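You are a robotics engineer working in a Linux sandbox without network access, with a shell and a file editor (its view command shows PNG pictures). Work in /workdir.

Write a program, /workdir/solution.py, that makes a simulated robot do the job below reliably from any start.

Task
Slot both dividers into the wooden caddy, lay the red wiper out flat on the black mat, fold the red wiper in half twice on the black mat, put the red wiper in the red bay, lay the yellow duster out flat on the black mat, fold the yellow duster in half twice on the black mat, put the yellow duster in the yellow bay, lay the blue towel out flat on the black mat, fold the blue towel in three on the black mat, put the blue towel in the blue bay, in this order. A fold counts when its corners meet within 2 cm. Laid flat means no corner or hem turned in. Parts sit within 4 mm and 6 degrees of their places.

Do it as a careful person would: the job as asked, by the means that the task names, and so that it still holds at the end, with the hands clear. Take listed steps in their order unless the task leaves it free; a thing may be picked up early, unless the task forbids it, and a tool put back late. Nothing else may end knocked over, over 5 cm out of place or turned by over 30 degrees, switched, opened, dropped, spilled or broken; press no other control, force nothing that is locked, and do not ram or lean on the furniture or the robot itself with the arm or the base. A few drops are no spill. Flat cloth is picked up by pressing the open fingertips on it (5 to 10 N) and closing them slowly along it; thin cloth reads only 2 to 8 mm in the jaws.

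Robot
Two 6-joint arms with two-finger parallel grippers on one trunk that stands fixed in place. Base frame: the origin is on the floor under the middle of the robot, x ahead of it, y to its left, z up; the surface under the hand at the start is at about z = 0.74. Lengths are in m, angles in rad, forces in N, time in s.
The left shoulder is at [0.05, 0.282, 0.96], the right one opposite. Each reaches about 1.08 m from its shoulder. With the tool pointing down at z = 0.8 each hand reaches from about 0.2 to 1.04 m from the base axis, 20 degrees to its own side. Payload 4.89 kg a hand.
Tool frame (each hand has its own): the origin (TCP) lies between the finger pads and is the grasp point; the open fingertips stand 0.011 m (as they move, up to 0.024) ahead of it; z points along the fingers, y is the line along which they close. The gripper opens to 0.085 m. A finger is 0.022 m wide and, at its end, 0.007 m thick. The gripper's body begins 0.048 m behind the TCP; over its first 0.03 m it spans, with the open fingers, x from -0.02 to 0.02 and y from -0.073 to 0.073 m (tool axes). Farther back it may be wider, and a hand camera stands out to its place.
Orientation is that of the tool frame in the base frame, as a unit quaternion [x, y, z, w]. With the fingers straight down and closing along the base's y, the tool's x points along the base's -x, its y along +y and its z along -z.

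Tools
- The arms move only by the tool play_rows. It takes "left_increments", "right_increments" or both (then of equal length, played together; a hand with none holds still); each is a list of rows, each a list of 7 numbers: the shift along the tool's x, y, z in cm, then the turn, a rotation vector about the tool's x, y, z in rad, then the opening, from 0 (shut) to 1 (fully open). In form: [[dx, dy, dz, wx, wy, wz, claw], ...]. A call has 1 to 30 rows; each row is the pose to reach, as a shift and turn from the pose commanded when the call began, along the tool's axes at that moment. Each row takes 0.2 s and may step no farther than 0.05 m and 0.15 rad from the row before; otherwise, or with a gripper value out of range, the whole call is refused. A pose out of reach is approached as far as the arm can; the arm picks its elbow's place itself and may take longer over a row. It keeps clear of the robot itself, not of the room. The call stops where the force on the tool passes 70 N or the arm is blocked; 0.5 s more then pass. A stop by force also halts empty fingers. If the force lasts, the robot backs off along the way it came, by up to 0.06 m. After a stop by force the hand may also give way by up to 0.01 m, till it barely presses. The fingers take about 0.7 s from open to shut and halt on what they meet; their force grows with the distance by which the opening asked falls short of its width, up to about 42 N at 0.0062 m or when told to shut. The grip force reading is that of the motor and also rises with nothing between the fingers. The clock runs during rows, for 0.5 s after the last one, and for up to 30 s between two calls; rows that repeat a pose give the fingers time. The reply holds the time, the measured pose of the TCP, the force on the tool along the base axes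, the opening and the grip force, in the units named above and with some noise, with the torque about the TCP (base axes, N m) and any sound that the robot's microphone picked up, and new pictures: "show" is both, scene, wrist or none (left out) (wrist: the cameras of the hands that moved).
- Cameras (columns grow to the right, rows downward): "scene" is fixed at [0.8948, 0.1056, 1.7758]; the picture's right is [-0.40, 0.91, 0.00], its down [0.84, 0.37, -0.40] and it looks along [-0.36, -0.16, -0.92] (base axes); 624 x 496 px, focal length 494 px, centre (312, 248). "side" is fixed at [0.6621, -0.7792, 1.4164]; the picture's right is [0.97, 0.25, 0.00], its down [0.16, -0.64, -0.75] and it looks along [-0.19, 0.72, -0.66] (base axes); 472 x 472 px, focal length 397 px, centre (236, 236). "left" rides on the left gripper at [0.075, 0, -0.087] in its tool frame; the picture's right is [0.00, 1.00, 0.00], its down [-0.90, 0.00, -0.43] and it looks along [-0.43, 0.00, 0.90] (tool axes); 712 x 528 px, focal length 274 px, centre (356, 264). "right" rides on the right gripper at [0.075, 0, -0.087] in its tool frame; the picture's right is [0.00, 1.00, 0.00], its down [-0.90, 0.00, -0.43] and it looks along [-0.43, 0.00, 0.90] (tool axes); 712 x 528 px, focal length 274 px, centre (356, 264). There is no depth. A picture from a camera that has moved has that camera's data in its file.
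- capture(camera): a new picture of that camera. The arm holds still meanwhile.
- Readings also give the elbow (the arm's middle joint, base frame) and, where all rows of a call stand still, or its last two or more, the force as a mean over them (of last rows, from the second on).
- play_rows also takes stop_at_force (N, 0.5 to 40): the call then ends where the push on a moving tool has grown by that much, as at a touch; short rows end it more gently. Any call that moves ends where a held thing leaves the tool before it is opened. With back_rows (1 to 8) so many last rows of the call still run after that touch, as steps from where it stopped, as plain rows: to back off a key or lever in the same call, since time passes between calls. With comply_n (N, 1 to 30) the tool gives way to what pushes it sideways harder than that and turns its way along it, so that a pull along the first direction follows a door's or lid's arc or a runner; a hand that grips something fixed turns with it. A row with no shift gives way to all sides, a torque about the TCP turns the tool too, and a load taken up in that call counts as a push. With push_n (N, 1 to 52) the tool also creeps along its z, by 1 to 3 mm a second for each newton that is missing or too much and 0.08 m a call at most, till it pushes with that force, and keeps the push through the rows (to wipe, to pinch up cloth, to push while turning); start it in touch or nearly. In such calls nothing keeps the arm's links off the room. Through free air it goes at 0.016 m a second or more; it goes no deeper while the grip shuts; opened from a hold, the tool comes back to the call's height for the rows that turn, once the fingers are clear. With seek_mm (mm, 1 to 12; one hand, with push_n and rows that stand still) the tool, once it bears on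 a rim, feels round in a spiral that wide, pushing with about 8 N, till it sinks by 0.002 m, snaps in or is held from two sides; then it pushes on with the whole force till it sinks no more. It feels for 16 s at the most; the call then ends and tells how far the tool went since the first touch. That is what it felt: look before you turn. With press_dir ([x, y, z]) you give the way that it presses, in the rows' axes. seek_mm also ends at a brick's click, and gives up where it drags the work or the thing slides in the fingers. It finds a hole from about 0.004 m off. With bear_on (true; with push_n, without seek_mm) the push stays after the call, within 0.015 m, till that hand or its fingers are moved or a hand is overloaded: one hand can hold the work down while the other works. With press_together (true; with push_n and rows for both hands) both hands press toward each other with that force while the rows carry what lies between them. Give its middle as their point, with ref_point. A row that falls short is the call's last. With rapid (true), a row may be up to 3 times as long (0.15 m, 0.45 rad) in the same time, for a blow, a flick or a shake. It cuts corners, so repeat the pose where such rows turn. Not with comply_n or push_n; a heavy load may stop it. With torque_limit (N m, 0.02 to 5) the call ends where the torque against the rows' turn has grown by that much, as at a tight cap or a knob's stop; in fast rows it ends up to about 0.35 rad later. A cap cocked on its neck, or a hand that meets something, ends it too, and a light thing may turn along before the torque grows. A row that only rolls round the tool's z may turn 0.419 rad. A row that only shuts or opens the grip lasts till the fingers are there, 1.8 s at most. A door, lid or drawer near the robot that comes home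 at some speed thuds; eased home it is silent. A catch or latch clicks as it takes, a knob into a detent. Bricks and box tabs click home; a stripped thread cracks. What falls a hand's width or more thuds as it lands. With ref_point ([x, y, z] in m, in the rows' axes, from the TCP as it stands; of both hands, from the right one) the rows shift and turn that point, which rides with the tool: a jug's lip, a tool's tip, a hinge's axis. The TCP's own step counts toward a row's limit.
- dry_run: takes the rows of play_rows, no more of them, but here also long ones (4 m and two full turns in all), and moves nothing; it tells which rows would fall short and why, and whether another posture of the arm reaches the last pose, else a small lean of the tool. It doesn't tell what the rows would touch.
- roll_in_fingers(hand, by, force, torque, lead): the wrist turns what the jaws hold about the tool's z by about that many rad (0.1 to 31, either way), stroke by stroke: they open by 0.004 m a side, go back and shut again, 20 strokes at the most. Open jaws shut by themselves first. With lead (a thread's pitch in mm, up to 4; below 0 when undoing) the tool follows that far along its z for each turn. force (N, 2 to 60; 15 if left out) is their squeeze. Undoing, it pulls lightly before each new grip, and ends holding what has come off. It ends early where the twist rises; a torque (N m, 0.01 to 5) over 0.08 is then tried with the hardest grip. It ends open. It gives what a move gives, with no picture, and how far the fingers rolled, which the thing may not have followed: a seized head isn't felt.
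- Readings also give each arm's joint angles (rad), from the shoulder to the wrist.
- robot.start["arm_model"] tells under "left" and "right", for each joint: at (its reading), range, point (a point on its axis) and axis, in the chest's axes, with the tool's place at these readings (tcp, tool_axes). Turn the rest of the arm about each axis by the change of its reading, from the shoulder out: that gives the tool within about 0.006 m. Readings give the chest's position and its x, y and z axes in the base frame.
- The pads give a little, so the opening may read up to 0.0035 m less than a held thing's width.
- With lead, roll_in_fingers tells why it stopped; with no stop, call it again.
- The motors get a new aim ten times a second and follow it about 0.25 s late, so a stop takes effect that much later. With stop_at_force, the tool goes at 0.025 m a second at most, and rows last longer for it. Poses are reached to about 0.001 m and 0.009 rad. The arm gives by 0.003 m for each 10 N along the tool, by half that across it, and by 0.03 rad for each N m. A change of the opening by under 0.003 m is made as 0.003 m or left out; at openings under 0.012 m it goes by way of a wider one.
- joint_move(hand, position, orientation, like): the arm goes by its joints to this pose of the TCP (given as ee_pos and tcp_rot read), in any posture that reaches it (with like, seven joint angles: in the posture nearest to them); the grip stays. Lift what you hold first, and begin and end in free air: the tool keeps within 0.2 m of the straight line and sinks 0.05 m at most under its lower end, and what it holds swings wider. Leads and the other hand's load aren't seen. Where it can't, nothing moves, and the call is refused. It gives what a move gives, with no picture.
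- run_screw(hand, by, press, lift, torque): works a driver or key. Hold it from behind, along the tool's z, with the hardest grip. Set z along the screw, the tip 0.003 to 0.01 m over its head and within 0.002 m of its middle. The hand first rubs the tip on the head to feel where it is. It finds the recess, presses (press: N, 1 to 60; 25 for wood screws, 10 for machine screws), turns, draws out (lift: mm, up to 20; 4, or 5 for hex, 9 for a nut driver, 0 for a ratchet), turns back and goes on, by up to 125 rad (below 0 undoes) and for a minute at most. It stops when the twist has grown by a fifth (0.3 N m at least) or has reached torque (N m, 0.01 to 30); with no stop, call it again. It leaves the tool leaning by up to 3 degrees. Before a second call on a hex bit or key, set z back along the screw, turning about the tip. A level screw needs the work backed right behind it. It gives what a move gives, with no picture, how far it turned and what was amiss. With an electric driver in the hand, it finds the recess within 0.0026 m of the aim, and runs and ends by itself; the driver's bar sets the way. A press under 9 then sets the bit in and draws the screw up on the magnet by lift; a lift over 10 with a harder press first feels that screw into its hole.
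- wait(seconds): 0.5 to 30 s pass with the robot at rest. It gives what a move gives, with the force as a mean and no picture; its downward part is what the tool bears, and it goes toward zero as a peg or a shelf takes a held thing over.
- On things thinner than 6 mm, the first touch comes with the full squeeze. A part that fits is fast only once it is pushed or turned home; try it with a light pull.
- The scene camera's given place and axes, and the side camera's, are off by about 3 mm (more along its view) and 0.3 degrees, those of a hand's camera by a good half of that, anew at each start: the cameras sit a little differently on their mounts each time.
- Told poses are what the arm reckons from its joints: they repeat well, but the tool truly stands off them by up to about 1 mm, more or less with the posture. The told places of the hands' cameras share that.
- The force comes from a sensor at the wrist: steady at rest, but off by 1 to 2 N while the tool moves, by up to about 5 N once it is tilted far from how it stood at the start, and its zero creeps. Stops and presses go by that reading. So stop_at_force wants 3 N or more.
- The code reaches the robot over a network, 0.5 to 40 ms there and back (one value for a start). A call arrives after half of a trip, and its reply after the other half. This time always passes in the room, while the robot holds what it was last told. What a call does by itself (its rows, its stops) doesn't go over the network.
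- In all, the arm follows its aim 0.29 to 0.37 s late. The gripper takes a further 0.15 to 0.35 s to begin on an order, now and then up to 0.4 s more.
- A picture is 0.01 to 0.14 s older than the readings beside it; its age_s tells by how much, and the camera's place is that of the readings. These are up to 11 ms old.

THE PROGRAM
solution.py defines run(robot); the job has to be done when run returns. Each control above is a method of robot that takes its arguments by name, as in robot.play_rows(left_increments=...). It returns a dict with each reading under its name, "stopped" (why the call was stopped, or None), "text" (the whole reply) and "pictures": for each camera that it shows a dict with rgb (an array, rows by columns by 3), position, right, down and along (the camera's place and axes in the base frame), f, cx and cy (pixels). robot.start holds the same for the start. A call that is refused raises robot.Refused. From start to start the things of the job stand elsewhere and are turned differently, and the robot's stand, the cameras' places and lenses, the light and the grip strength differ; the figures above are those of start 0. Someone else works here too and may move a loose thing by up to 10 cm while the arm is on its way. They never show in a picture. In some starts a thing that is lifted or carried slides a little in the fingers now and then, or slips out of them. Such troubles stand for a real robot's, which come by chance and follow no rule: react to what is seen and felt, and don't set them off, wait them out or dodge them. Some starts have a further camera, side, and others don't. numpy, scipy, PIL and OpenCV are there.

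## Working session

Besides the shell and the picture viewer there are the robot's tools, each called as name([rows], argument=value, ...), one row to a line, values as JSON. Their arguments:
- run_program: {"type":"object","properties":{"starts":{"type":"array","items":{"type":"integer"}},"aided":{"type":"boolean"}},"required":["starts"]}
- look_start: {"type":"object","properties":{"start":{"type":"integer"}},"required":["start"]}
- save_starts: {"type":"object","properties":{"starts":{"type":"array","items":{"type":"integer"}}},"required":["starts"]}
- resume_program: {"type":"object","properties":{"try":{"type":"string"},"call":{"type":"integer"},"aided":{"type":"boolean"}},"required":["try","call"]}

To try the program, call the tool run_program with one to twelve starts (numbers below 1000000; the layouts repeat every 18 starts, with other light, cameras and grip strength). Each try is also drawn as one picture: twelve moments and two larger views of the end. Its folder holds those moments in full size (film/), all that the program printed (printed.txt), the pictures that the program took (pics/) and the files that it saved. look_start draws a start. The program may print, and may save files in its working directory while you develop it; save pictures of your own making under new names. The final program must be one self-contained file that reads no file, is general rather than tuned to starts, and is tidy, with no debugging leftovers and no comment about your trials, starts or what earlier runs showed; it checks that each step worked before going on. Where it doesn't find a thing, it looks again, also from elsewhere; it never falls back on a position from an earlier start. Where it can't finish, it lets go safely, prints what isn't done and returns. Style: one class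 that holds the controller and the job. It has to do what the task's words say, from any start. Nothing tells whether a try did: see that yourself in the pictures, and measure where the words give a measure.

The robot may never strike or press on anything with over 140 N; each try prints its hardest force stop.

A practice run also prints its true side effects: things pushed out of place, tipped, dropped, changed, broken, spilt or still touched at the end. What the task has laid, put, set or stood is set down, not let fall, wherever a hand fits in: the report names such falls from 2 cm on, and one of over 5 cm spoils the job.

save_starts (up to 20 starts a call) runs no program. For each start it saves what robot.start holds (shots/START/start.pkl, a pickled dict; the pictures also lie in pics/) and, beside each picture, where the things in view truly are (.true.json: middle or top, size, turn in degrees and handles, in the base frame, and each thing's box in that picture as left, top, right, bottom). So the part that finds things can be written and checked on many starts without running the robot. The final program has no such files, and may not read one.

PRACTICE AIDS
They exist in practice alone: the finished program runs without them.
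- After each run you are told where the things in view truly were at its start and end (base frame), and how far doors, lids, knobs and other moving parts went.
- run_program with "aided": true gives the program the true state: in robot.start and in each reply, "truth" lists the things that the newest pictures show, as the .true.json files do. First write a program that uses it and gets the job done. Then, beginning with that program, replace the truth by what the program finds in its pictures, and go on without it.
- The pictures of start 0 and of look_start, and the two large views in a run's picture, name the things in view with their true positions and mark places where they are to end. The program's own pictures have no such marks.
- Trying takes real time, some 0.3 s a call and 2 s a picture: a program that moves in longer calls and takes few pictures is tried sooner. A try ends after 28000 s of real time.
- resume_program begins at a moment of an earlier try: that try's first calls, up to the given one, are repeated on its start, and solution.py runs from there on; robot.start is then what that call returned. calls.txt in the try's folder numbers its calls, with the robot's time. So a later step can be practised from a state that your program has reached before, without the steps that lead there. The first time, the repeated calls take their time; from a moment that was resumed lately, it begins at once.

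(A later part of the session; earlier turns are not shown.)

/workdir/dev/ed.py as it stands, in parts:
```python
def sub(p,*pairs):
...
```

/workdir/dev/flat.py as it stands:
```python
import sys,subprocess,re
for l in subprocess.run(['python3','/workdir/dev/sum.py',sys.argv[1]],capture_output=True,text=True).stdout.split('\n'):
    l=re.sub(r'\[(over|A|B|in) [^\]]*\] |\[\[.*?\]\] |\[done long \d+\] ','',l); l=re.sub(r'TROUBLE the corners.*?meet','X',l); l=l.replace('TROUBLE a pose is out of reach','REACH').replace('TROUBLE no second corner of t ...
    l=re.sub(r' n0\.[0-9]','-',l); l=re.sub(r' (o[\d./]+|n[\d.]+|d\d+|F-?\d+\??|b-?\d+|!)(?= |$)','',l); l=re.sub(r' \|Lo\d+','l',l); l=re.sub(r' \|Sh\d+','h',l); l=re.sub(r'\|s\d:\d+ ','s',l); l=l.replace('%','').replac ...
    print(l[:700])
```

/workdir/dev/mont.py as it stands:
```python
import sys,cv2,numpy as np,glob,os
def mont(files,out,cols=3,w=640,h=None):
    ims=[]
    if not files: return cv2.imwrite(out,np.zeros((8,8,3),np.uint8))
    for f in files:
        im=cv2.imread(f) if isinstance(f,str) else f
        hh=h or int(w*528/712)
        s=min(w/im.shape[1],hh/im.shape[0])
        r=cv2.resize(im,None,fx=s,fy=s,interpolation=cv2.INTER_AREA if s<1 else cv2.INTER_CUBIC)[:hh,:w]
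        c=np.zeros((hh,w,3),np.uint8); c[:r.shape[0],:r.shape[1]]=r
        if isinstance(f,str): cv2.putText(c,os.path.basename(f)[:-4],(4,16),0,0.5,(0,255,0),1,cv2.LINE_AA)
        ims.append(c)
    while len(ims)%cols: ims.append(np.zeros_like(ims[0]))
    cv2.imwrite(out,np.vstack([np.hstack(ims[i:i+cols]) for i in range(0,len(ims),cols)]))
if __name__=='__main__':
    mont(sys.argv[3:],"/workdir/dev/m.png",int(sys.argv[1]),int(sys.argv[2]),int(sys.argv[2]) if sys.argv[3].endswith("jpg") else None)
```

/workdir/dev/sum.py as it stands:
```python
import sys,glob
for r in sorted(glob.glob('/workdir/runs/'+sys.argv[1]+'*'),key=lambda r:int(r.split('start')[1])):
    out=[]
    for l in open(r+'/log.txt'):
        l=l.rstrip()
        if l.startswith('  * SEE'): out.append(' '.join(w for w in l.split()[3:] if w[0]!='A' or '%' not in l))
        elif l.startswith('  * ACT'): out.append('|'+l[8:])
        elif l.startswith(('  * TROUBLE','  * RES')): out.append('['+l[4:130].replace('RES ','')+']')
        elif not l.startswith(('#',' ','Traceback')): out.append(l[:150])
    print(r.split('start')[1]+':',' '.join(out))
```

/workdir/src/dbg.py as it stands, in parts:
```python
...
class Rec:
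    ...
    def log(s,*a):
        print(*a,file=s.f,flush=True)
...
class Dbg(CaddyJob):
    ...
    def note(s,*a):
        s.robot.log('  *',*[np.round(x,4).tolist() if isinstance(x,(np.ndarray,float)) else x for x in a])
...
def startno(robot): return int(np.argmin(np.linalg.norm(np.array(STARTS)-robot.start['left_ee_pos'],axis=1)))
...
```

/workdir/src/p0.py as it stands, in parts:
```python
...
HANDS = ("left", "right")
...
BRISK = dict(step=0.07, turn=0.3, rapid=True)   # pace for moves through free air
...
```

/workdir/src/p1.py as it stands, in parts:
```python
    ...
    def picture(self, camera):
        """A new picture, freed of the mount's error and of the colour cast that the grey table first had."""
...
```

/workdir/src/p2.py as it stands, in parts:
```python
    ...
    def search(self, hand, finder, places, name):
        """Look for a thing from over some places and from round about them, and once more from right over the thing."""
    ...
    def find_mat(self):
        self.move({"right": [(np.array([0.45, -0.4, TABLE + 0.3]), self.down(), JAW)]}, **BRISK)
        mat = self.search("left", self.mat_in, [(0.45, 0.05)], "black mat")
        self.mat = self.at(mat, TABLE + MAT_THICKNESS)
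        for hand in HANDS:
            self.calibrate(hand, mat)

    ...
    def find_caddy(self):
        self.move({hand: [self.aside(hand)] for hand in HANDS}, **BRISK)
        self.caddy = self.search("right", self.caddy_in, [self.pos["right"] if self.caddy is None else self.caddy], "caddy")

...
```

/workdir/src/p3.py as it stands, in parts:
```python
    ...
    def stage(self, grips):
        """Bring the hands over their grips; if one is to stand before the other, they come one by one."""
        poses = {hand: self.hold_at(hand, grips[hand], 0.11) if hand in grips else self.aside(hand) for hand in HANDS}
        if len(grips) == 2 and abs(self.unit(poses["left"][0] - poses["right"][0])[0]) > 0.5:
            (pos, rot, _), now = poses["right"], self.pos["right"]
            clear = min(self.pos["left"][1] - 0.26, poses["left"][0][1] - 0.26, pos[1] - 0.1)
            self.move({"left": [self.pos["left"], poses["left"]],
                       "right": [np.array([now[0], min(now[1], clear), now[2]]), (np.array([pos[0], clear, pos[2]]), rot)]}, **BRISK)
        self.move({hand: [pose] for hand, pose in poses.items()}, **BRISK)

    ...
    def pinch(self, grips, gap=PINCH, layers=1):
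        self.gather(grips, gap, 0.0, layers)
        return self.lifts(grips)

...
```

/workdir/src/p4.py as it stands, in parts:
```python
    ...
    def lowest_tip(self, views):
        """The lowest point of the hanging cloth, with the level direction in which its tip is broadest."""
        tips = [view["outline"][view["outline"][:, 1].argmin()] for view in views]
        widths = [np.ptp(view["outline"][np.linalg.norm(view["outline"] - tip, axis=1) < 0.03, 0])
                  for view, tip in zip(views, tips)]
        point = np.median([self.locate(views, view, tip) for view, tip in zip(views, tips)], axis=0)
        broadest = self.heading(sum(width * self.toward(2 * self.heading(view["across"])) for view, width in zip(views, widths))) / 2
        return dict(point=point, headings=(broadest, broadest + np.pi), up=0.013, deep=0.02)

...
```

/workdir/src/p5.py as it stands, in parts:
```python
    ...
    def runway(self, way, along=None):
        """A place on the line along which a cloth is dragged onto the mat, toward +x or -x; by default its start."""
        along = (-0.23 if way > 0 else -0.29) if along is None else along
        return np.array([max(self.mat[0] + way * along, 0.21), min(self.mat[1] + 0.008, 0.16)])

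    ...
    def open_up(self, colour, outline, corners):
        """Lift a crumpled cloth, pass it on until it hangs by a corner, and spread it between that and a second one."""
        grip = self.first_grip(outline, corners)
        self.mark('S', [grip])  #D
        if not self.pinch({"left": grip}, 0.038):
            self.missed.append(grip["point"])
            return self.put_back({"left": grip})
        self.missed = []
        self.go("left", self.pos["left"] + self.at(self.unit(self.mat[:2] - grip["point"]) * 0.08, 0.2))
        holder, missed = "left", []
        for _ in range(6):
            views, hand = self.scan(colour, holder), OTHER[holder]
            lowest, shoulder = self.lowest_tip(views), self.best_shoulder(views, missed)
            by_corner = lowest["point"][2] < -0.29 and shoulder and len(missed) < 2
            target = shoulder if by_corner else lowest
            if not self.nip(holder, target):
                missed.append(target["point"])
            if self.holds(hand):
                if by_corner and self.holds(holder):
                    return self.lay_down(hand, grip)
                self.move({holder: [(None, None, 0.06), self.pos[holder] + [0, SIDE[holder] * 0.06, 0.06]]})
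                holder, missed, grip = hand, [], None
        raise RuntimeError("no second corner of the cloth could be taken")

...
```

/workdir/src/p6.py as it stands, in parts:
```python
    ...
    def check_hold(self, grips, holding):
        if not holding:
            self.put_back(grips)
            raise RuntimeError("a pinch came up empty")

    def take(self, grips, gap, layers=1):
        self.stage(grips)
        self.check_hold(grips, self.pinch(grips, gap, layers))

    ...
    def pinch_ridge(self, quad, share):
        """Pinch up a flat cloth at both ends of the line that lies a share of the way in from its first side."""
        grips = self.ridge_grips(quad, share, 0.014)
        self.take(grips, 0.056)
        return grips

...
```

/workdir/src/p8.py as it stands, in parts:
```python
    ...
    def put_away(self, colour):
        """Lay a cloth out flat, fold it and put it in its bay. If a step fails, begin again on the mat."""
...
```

View /workdir/dev/m.png

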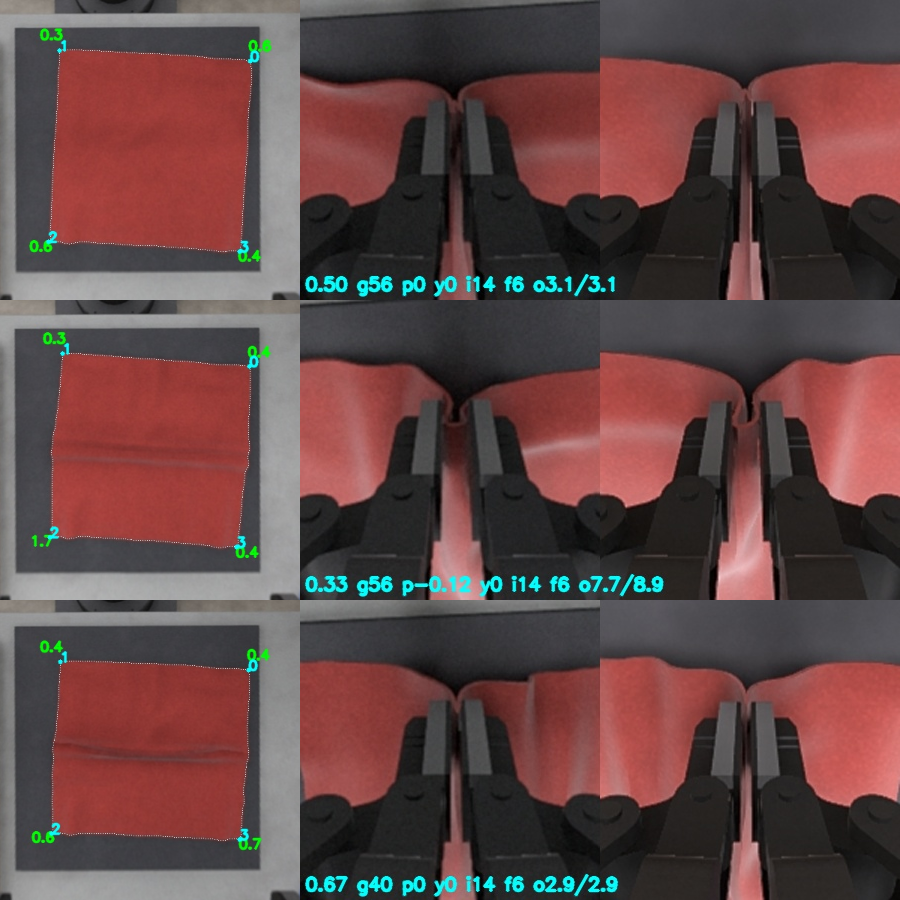

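```bash
cd /workdir; python3 dev/flat.py 112 | cut -c1-420; grep -B3 'out of reach' runs/112_start43/log.txt | cut -c1-420 | head -12;  grep -B2 'out of reach' runs/112_start42/log.txt runs/112_start47/log.txt | cut -c1-460 | head -16
```

```text
36: [done short 150] 22 Slh 49 Sh 49 Sh 78 P80 P97 s97 s98 s98 [flat 446] 51 27 [X] 27 Slh 82 Sh 96 P96 s97 s97 s98 s99 s99 [flat 752] 52 26 [X] 26 Slllh 87 P81 Sh 84 Sh
38: [done short 149] 27 Slh 80 P96 s95 s96 [flat 298] 50 26 [done red 412] 25 Sh 42 Sh 37 Sh 75 P96 s97 s98 s100 [flat 665] 49 [X] 49 Sl-h 93 s98 [flat 799] 52 [X] 52 Sh 89 s89 s91 P93 s95 s96 s98 [flat 987] 51 [X] 51 Sll
40: [done short 151] 22 Sh 43 Sh 41 Slh 95 s98 s100 [flat 381] 52 26 [done red 493] 30 Slh 76 P97 s98 s100 [flat 639] 51 [X] 51 Sh 97 s98 [flat 743] 49 [X] 49 Sh 96 s98 s99 s99 [flat 874] 51 [X] 51 Sllh 91 P90 P91 s95 s3:15
42: [done short 153] 25 Slh 52 Sll-h 34 Sh 88 P85 P86 P84 Slh 84 P98 s98 s98 [flat 627] 48 [X] 48 Sllh 90 P97 s98 s99 s99 [flat 850] 49 [X] 49 Sl-lh 87 P[REACH] 40 Sll
43: [done short 151] 24 Sl-h 60 P96 s98 s[REACH] 98 s[REACH] 98 s98 s99 [flat 330] 51 [X] 51 Sh-h 44 Sh 50 Sh 95 s97 s100 [flat 580] 51 [X] 51 Slll-l-l-l [NO2]- 22 Slllh-h 85 P95 s99 s[REACH] 99 s[REACH] 99 s[REACH] 99 s[REACH] 99 s[REACH] 99 s[REACH] 99 s[REACH] 99 s[REACH] 99 s[REACH] 99 s[REACH] 99 s[REACH] 99 s[REACH]
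44: [TROUBLE the short divider does not go in as it is held] [done short 237] 24 Slh 83 Sh 93 P94 s97 s99 s100 [flat 454] 52 29 [X] 29 Slh 90 P97 s100 [flat 661] 50 [X] 50 Slll-l-l-l [NO2]- 28 Slh 35 Sh 49 Slh-
45: [done short 156] 21 Slh 78 P97 s97 s99 [flat 302] 51 [X] 51 Slll-l-l-l [NO2]- 22 Slh-h 86 Sh 97 s99 P93 s95 s96 s98 [flat 762] 46 [X] 46 Slllh-h 78 P94 Sh 89 Sh
47: [done short 152] 23 Sh 64 P96 s97 s99 [flat 264] 47 [X] 47 Sh 80 P97 s99 s99 [flat 408] 46 [X] 46 Sllh-h 91 s91 s91 P88 P[REACH] 31 Sl-lh 92 P93 s95 s96 s97 s99 [flat 839] 51 26 [X] 26 Sllll [TROUBLE something slipped out of the fingers] 21 Sl
49: [done short 153] 22 Slh-h-lh 96 s97 s98 [flat 340] 49 [X] 49 Sll-lll-l [NO2] 24 Slh 65 Sh-h-lh 43 Slh-h 81 Sh-h 41 Slllh
51: [done short 148] 20 Sh 77 P96 s98 s99 [flat 267] 50 [X] 50 Sllh 82 P94 s96 s98 [flat 480] 48 [X] 48 Sllllll [NO2] 26 Slh 47 Sh 44 Slh 91 P96 s100 s99 s98 s97 s98 P95 s96 s96 s4:11
52: [TROUBLE something slipped out of the fingers] [done short 196] 23 Sllh 44 S 45 Slh 97 P95 s98 s100 s99 [flat 494] 51 [X] 51 Sllllh 52 Sh 77 P93 s97 s99 [flat 828] 50 [X] 50 Sh-h 78 Sh-h 98 [flat 1027] 49 [X] 49 Sll
53: [done short 148] 20 Slh 73 P95 s96 s97 s98 [flat 309] 48 [X] 48 Slh 81 P94 s96 s97 s99 [flat 505] 47 [X] 47 Slllh 83 P92 P86 P92 Sh 76 Sh 67 P95 s98 [flat 931] 50 27 [done red 1042] 31 Sh

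  * SEE red  A639 98%
  * FLAT [6, 4, 9, 11, 15, 7] [6, 4, 3, 4] 4
  * ACT s3:11
#167 285.5 {'rapid': True} | L [0.4634,-0.0996,0.8778] F[-0.9,-0.2,0.0] o85.0 | R [0.2647,-0.3624,0.8884] F[0.1,-0.5,0.2] o85.3 TXT right hand out of reach, approached as far as the arm can: row 12 (row 12: the arm would meet the robot's body; short by 0.016 m and 0.0 rad)
#168 286.3 {'rapid': True} | L [0.4634,-0.0994,0.8778] F[-1.1,0.3,0.3] o85.0 | R [0.264,-0.355,0.8886] F[-0.3,-0.2,-0.1] o85.3 TXT right hand out of reach, approached as far as the arm can: row 1 (row 1: the arm would meet the robot's body; short by 0.054 m and 0.0 rad)
  * TROUBLE a pose is out of reach
--
  * SEE red  ! A638 98%
  * FLAT [6, 4, 9, 12, 15, 7] [5, 4, 3, 4] 5
  * ACT s3:12
#172 295.0 {'rapid': True} | L [0.4625,-0.1003,0.8773] F[-0.1,0.1,0.3] o85.0 | R [0.2655,-0.3627,0.8882] F[0.0,-0.2,0.8] o85.3 TXT right hand out of reach, approached as far as the arm can: row 12 (row 12: the arm would meet the robot's body; short by 0.016 m and 0.0 rad)
#173 295.8 {'rapid': True} | L [0.4624,-0.1001,0.8775] F[0.3,0.3,0.5] o85.0 | R [0.2649,-0.362,0.8883] F[0.0,-0.2,0.6] o85.3 TXT right hand out of reach, approached as far as the arm can: row 1 (row 1: the arm would meet the robot's body; short by 0.061 m and 0.0 rad)
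runs/112_start42/log.txt-#598 1003.1 {'push_n': 6} | L [0.5852,0.1902,0.7693] F[2.4,0.7,8.5] o2.8 T[0.05, 0.1, 0.01] | R [0.4284,0.1745,0.7711] F[-0.3,1.6,8.3] o3.2 T[-0.23, 0.08, 0.01]
runs/112_start42/log.txt-#599 1004.7  | L [0.5843,0.1901,0.7854] F[0.4,-0.3,0.2] o2.8 | R [0.4282,0.1742,0.7866] F[0.6,0.6,-0.3] o2.0
runs/112_start42/log.txt:#600 1008.3  | L [0.7882,0.1633,1.032] F[0.2,-0.1,-0.2] o2.8 | R [0.741,0.0207,1.0209] F[1.1,1.0,-0.2] o2.0 TXT right hand out of reach, approached as far as the arm can: row 12 (row 12: joint 3 at its end (1 is at the shoulder); short by 0.037 m and 0.122 rad)
runs/112_start42/log.txt:  * TROUBLE a pose is out of reach
runs/112_start42/log.txt:#601 1009.1  | L [0.7883,0.1633,1.0409] F[0.0,-0.3,-0.2] o2.8 | R [0.7389,0.0195,1.0283] F[-0.2,0.8,-0.1] o2.0 TXT right hand out of reach, approached as far as the arm can: row 1 (row 1: joint 3 at its end (1 is at the shoulder); short by 0.011 m and 0.0 rad)
--
runs/112_start47/log.txt-#378 637.3 {'push_n': 6} | L [0.5769,0.2029,0.77] F[-0.5,1.0,9.7] o5.5 T[0.04, 0.12, -0.01] | R [0.4315,0.1768,0.7714] F[-1.5,-0.9,8.6] o8.0 T[0.08, 0.1, 0.02]
runs/112_start47/log.txt-#379 638.2  | L [0.5761,0.2033,0.7855] F[0.3,0.1,-0.4] o2.5 | R [0.4314,0.1763,0.787] F[0.0,-0.8,0.1] o8.0
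runs/112_start47/log.txt:#380 641.3  | L [0.7695,0.1734,1.0178] F[0.3,0.0,-0.3] o2.0 | R [0.7397,0.0327,1.0187] F[-0.2,-0.7,0.2] o8.0 TXT right hand out of reach, approached as far as the arm can: row 11 (row 11: joint 3 at its end (1 is at the shoulder); short by 0.005 m and 0.017 rad)
runs/112_start47/log.txt:  * TROUBLE a pose is out of reach
runs/112_start47/log.txt:#381 642.1  | L [0.7698,0.1734,1.0392] F[0.0,0.3,-1.0] o2.0 | R [0.7383,0.0326,1.0274] F[0.1,-0.9,0.1] o8.0 TXT right hand out of reach, approached as far as the arm can: row 1 (row 1: joint 3 at its end (1 is at the shoulder); short by 0.012 m and 0.0 rad)
```

```bash
cd /workdir; python3 - <<'E'
import re,glob,sys
sys.path.insert(0,'dev')
from mont import mont
F=[]
for k in (43,44,45,51):
    L=open(f'runs/112_start{k}/log.txt').read().split('\n')
    i=next(i for i,l in enumerate(L) if 'no second corner' in l)
    n=int(re.match(r'#(\d+)',[l for l in L[:i] if l.startswith('#')][-1])[1])
    print(k,[l.split('ACT ')[1] for l in L[i-220:i] if 'ACT' in l], [l for l in L[:i] if 'HANG' in l][-1])
    F+=[f for f in sorted(glob.glob(f'runs/112_start{k}/h*.jpg')) if int(f[-7:-4])<n][-7:]
mont(F,'dev/m.png',7,180,266)
E
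```

```text
43 ['s5:14', 'S', 'Lo261', 'Lo251', 'Lo250', 'Lo248', 'Lo248', 'Lo252']   * HANG [0.5994, 0.0299, 1.1747] 1.5708 1.05 [[0.602, 0.095, 0.932], [0.561, 0.035, 1.158], [0.59, 0.009, 1.13], [0.584, 0.095, 0.93]]
44 ['s5:12', 'S', 'Lo257', 'Lo234', 'Lo295', 'Lo297', 'Lo297', 'Lo296']   * HANG [0.5995, 0.0299, 1.2127] 1.5708 1.05 [[0.568, 0.038, 1.031], [0.634, 0.077, 0.924], [0.531, 0.049, 1.009], [0.624, 0.04, 1.217]]
45 ['s4:13', 'S', 'Lo258', 'Lo249', 'Lo247', 'Lo249', 'Lo250', 'Lo250']   * HANG [0.6004, 0.0301, 1.1723] 1.5708 1.05 [[0.572, 0.096, 0.93], [0.596, 0.097, 0.938], [0.624, 0.004, 1.074], [0.611, 0.053, 1.074]]
51 ['S', 'Lo255', 'Lo249', 'Lo242', 'Lo244', 'Lo238', 'Lo240']   * HANG [0.6001, -0.0304, 1.1727] -1.05 -1.5708 [[0.593, -0.085, 0.938], [0.617, -0.048, 1.08], [0.623, -0.042, 1.075], [0.577, -0.093, 0.934]]
```

View /workdir/dev/m.png

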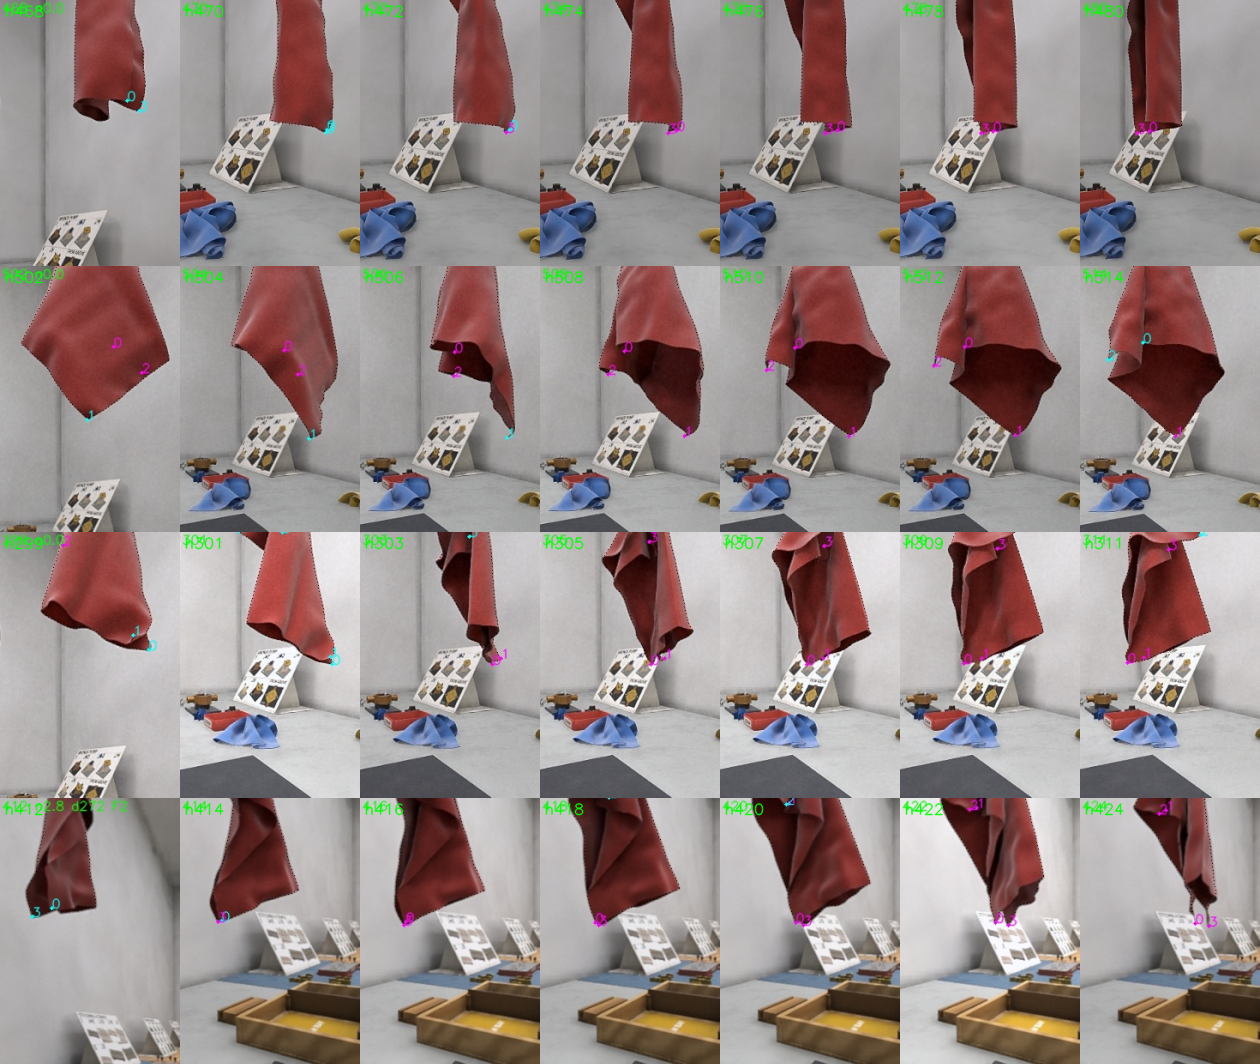

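```bash
cd /workdir; python3 - <<'E'
import re,glob,sys,numpy as np
rows=[]
for f in sorted(glob.glob('runs/11[12]_start*/log.txt')):
    L=open(f).read().split('\n')
    for i,l in enumerate(L):
        if 'ACT Lo' in l:
            h=[x for x in L[:i] if 'HANG' in x][-1]; m=re.match(r'.*HANG (\[.*?\]) (\S+) (\S+) (.*)',h)
            top=np.array(eval(m[1])); T=np.array(eval(m[4]))-top; holder='L' if top[1]>0 else 'R'; hand='R' if holder=='L' else 'L'
            g=lambda l,H:(np.array(eval(re.search(H+r' (\[.*?\])',l)[1])),float(re.search(H+r' \[.*?\] F\[.*?\] o([\d.]+)',l)[1]))
            try: t2=g(L[i-2],holder)[0]; p,o=g(L[i+1],hand)
            except Exception as e: continue
            yaw=1.05 if hand=='R' else -1.05; a=np.array([np.cos(yaw),np.sin(yaw),0]); d=p-t2+a*0.004-[0,0,.013]
            t=T[T[:,2].argmin()]
            rows.append((o>1,f.split('/')[1][1:],int(1000*np.hypot(*t[:2])),int(1000*np.hypot(*d[:2])),int(1000*(d[2]-t[2])),int(1000*d@a),int(1000*d@np.cross([0,0,1],a))))
print(len(rows),sum(r[0] for r in rows))
for r in rows:
    if not r[0]: print(r)
print([r[5:] for r in rows if r[0]])
E
```

```text
124 104
(False, '11_start0', 19, 20, 2, -17, -11)
(False, '12_start38', 68, 35, -19, -30, 19)
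(False, '12_start42', 63, 57, 1, -1, 57)
(False, '12_start42', 37, 33, 1, -4, -32)
(False, '12_start43', 14, 65, 5, -16, -62)
(False, '12_start43', 56, 60, 0, -40, -44)
(False, '12_start43', 49, 61, 1, -39, -47)
(False, '12_start43', 55, 59, 0, -43, -41)
(False, '12_start43', 66, 67, 0, -21, -63)
(False, '12_start44', 61, 68, 0, -33, -59)
(False, '12_start44', 62, 73, 0, -41, -60)
(False, '12_start44', 60, 72, 0, -45, -57)
(False, '12_start44', 58, 72, 1, -40, -59)
(False, '12_start45', 73, 60, 0, 2, -60)
(False, '12_start45', 72, 59, -1, 10, -58)
(False, '12_start45', 72, 60, -1, 13, -59)
(False, '12_start45', 71, 61, 0, 4, -60)
(False, '12_start47', 16, 12, 3, -7, 10)
(False, '12_start49', 33, 67, -20, -63, 23)
(False, '12_start49', 48, 31, -17, 31, -1)
[(-14, 46), (-16, 0), (-15, -47), (-13, 20), (24, -23), (6, -32), (-58, 40), (12, -16), (13, -5), (34, 16), (0, 28), (36, -19), (7, -10), (5, -67), (-21, 7), (-20, -1), (10, -75), (25, -10), (5, 18), (-16, 18), (-59, -10), (1, 11), (-13, 1), (9, 54), (-47, 17), (58, 10), (26, -17), (22, -46), (-18, 31), (-62, 26), (-26, 56), (-7, 4), (39, -1), (-51, 58), (-12, -2), (-8, -47), (-46, -33), (-31, -3), (3, 49), (8, -35), (-1, -19), (-28, 37), (-3, 49), (37, -22), (-15, -40), (50, 21), (-21, -16), (-43, -56), (10, -4), (-22, 23), (55, 32), (-17, -24), (58, -70), (-45, -45), (-19, 27), (-43, 66), (-25, -20), (-26, 5), (-68, 11), (46, -6), (-17, 5), (-15, 52), (2, 34), (-41, -13), (29, 71), (15, -34), (42, 25), (18, 8), (-40, -9), (28, 75), (-12, 22), (51, -21), (0, -68), (-37, 25), (-69, 29), (23, 64), (81, -7), (15, 56), (-9, 54), (38, -30), (-43, 7), (-10, 23), (-38, -25), (-20, 27), (-65, 6), (-52, 2), (-63, 11), (-32, 33), (-72, -2), (49, 27), (-40, 15), (-61, -1), (33, 40), (23, -7), (-54, 2), (-12, 1), (-13, 1), (-27, 8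), (11, 67), (-26, 27), (13, -3), (27, -24), (58, -7), (-8, -63)]
```

```bash
cd /workdir; python3 - <<'E'
import re,glob,sys,numpy as np,collections
G=collections.defaultdict(list)
for f in sorted(glob.glob('runs/11[12]_start*/log.txt')):
    L=open(f).read().split('\n')
    for i,l in enumerate(L):
        if l.endswith('ACT P'):
            col=[x for x in L[:i] if 'SEE' in x][-1].split()[2]
            n=next((x for x in L[i:] if 'SEE' in x),'')
            m=re.search(r' o([\d.]+)/([\d.]+)',n)
            if m: G[col]+=list(map(float,m.groups()))
for c in G: print(c,sorted(G[c]))
E
grep -n "stage" src/p*.py | grep -v "def stage"
```

```text
red [1.9, 2.0, 2.1, 2.1, 2.3, 2.3, 2.3, 2.3, 2.4, 2.4, 2.4, 2.4, 2.4, 2.4, 2.4, 2.4, 2.4, 2.4, 2.4, 2.4, 2.4, 2.4, 2.4, 2.4, 2.4, 2.4, 2.5, 2.5, 2.5, 2.5, 2.5, 2.5, 2.5, 2.5, 2.5, 2.7, 2.7, 2.7, 2.7, 2.7, 2.7, 2.7, 2.7, 2.7, 2.7, 2.7, 2.8, 2.8, 2.8, 2.8, 2.8, 2.8, 2.8, 2.8, 2.8, 2.8, 2.8, 2.8, 2.8, 2.8, 2.8, 2.8, 2.8, 2.8, 2.8, 2.8, 2.8, 2.8, 2.8, 2.8, 2.8, 2.9, 2.9, 2.9, 2.9, 2.9, 2.9, 2.9, 2.9, 2.9, 2.9, 3.0, 3.0, 3.1, 3.2, 3.2, 3.2, 3.2, 3.2, 3.2, 3.5, 3.5, 3.6, 3.6, 3.6, 3.6, 3.7, 3.7, 3.7, 4.0, 4.1, 4.3, 4.4, 4.4, 4.7, 5.3, 5.9, 6.0, 7.1, 7.7, 8.0, 8.1, 8.4, 8.4, 8.8, 8.8]
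yellow [1.9, 1.9, 1.9, 1.9, 1.9, 2.0, 2.1, 2.3, 2.3, 2.3, 2.3, 2.3, 2.4, 2.4, 2.7, 3.2]
blue [2.3, 2.8, 2.8, 2.9, 2.9, 2.9, 2.9, 2.9, 2.9, 2.9, 2.9, 9.9]
src/p5.py:139:        self.stage(grips)
src/p6.py:16:        self.stage(grips)
src/p6.py:52:        self.stage(creased)
src/p6.py:74:            self.stage({"right": grip})
src/p6.py:119:        self.stage(pats[0])
src/p8.py:27:        self.stage(grips)
```

```bash
cd /workdir; python3 - <<'E'
import sys; sys.path.insert(0,'dev')
from ed import sub
sub('p3.py','(np.array([pos[0], clear, pos[2]]), rot)]}, **BRISK)','(np.array([max(pos[0], 0.38), clear, pos[2]]), rot)]},\n                      **BRISK)')
sub('p5.py','max(self.mat[0] + way * along, 0.21)','np.clip(self.mat[0] + way * along, 0.21, 0.76)',
 'for _ in range(6):\n            views','for count in range(6):\n            views',
 '''            by_corner = lowest["point"][2] < -0.29 and shoulder and len(missed) < 2
            target = shoulder if by_corner else lowest
''','''            by_corner = np.linalg.norm(lowest["point"]) > 0.29 and shoulder and len(missed) < 2
            target = shoulder if by_corner or (shoulder and count == 2) else dict(lowest, deep=0.034 if missed else 0.022)
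''')
sub('p4.py',', up=0.013, deep=0.02)',', up=0.013)')
sub('p6.py','''        self.take(grips, 0.056)
''','''        self.stage(grips)
        holding = self.pinch(grips, self.G())
        self.shot()  #D
        self.check_hold(grips, holding and max(map(self.opening, HANDS)) < 0.006)
''','"a pinch came up empty"','"a pinch did not take hold"')
E
cat >> src/dbg.py <<'E'
def shot(s):
    ims=[]
    for cam in HANDS:
        im=s.picture(cam)['rgb'][250:390,311:401,::-1]; ims.append(cv2.resize(np.uint8(np.clip(im,0,1)**.7*255),(180,280),interpolation=cv2.INTER_CUBIC))
    im=np.hstack(ims); txt=f'g{s.G()*1000:.0f}'+s.tag[-9:]; s.note('FOLD',txt); cv2.putText(im,txt,(5,270),0,.7,(255,255,0),2,cv2.LINE_AA); cv2.imwrite(f'r{s.robot.n:03d}.jpg',im)
Dbg.shot=shot
E
cat > src/e115.py <<'E'
class E(Dbg):
    n=0
    def G(s): return (.039,.043)[(s.k+s.n)%2]
    def lay_flat(s,colour):
        s.colour=colour; o=Dbg.lay_flat(s,colour); s.n+=1; s.robot.cap=min(max(s.robot.cap,s.robot.clock+110),CAP+80); return o
    def folded(s,colour,size,slack): return Dbg.folded(s,colour,size,(.025,.025))
def run(robot):
    k=startno(robot); r=Rec(robot); s=E(r); r.cap=CAP; s.k=k
    try:
        s.find_mat(); s.find_caddy()
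        for colour in ORDER(k): s.put_away(colour); s.note('RES','stowed',int(r.clock))
    except TimeUp: pass
    except Exception: r.log(traceback.format_exc())
E
sh dev/v.sh e115.py CAP=1330 "ORDER=lambda k:['red','blue','yellow']"; timeout 300 python3 src/fake.py 3 2>&1 | tail -5;  sh dev/v.sh e115.py CAP=680 "ORDER=lambda k:['red','blue','yellow'] if k%3 else ['red','yellow','blue']"
```

```text
3 626 S; Sh249; P; P; P; S; Sh248; P; P; P; s4:8; s0:9; s2:15; P; P; s5:19; s4:8; s4:14 {'touch pinch/gather', 'touch pinch/lifts'}
```

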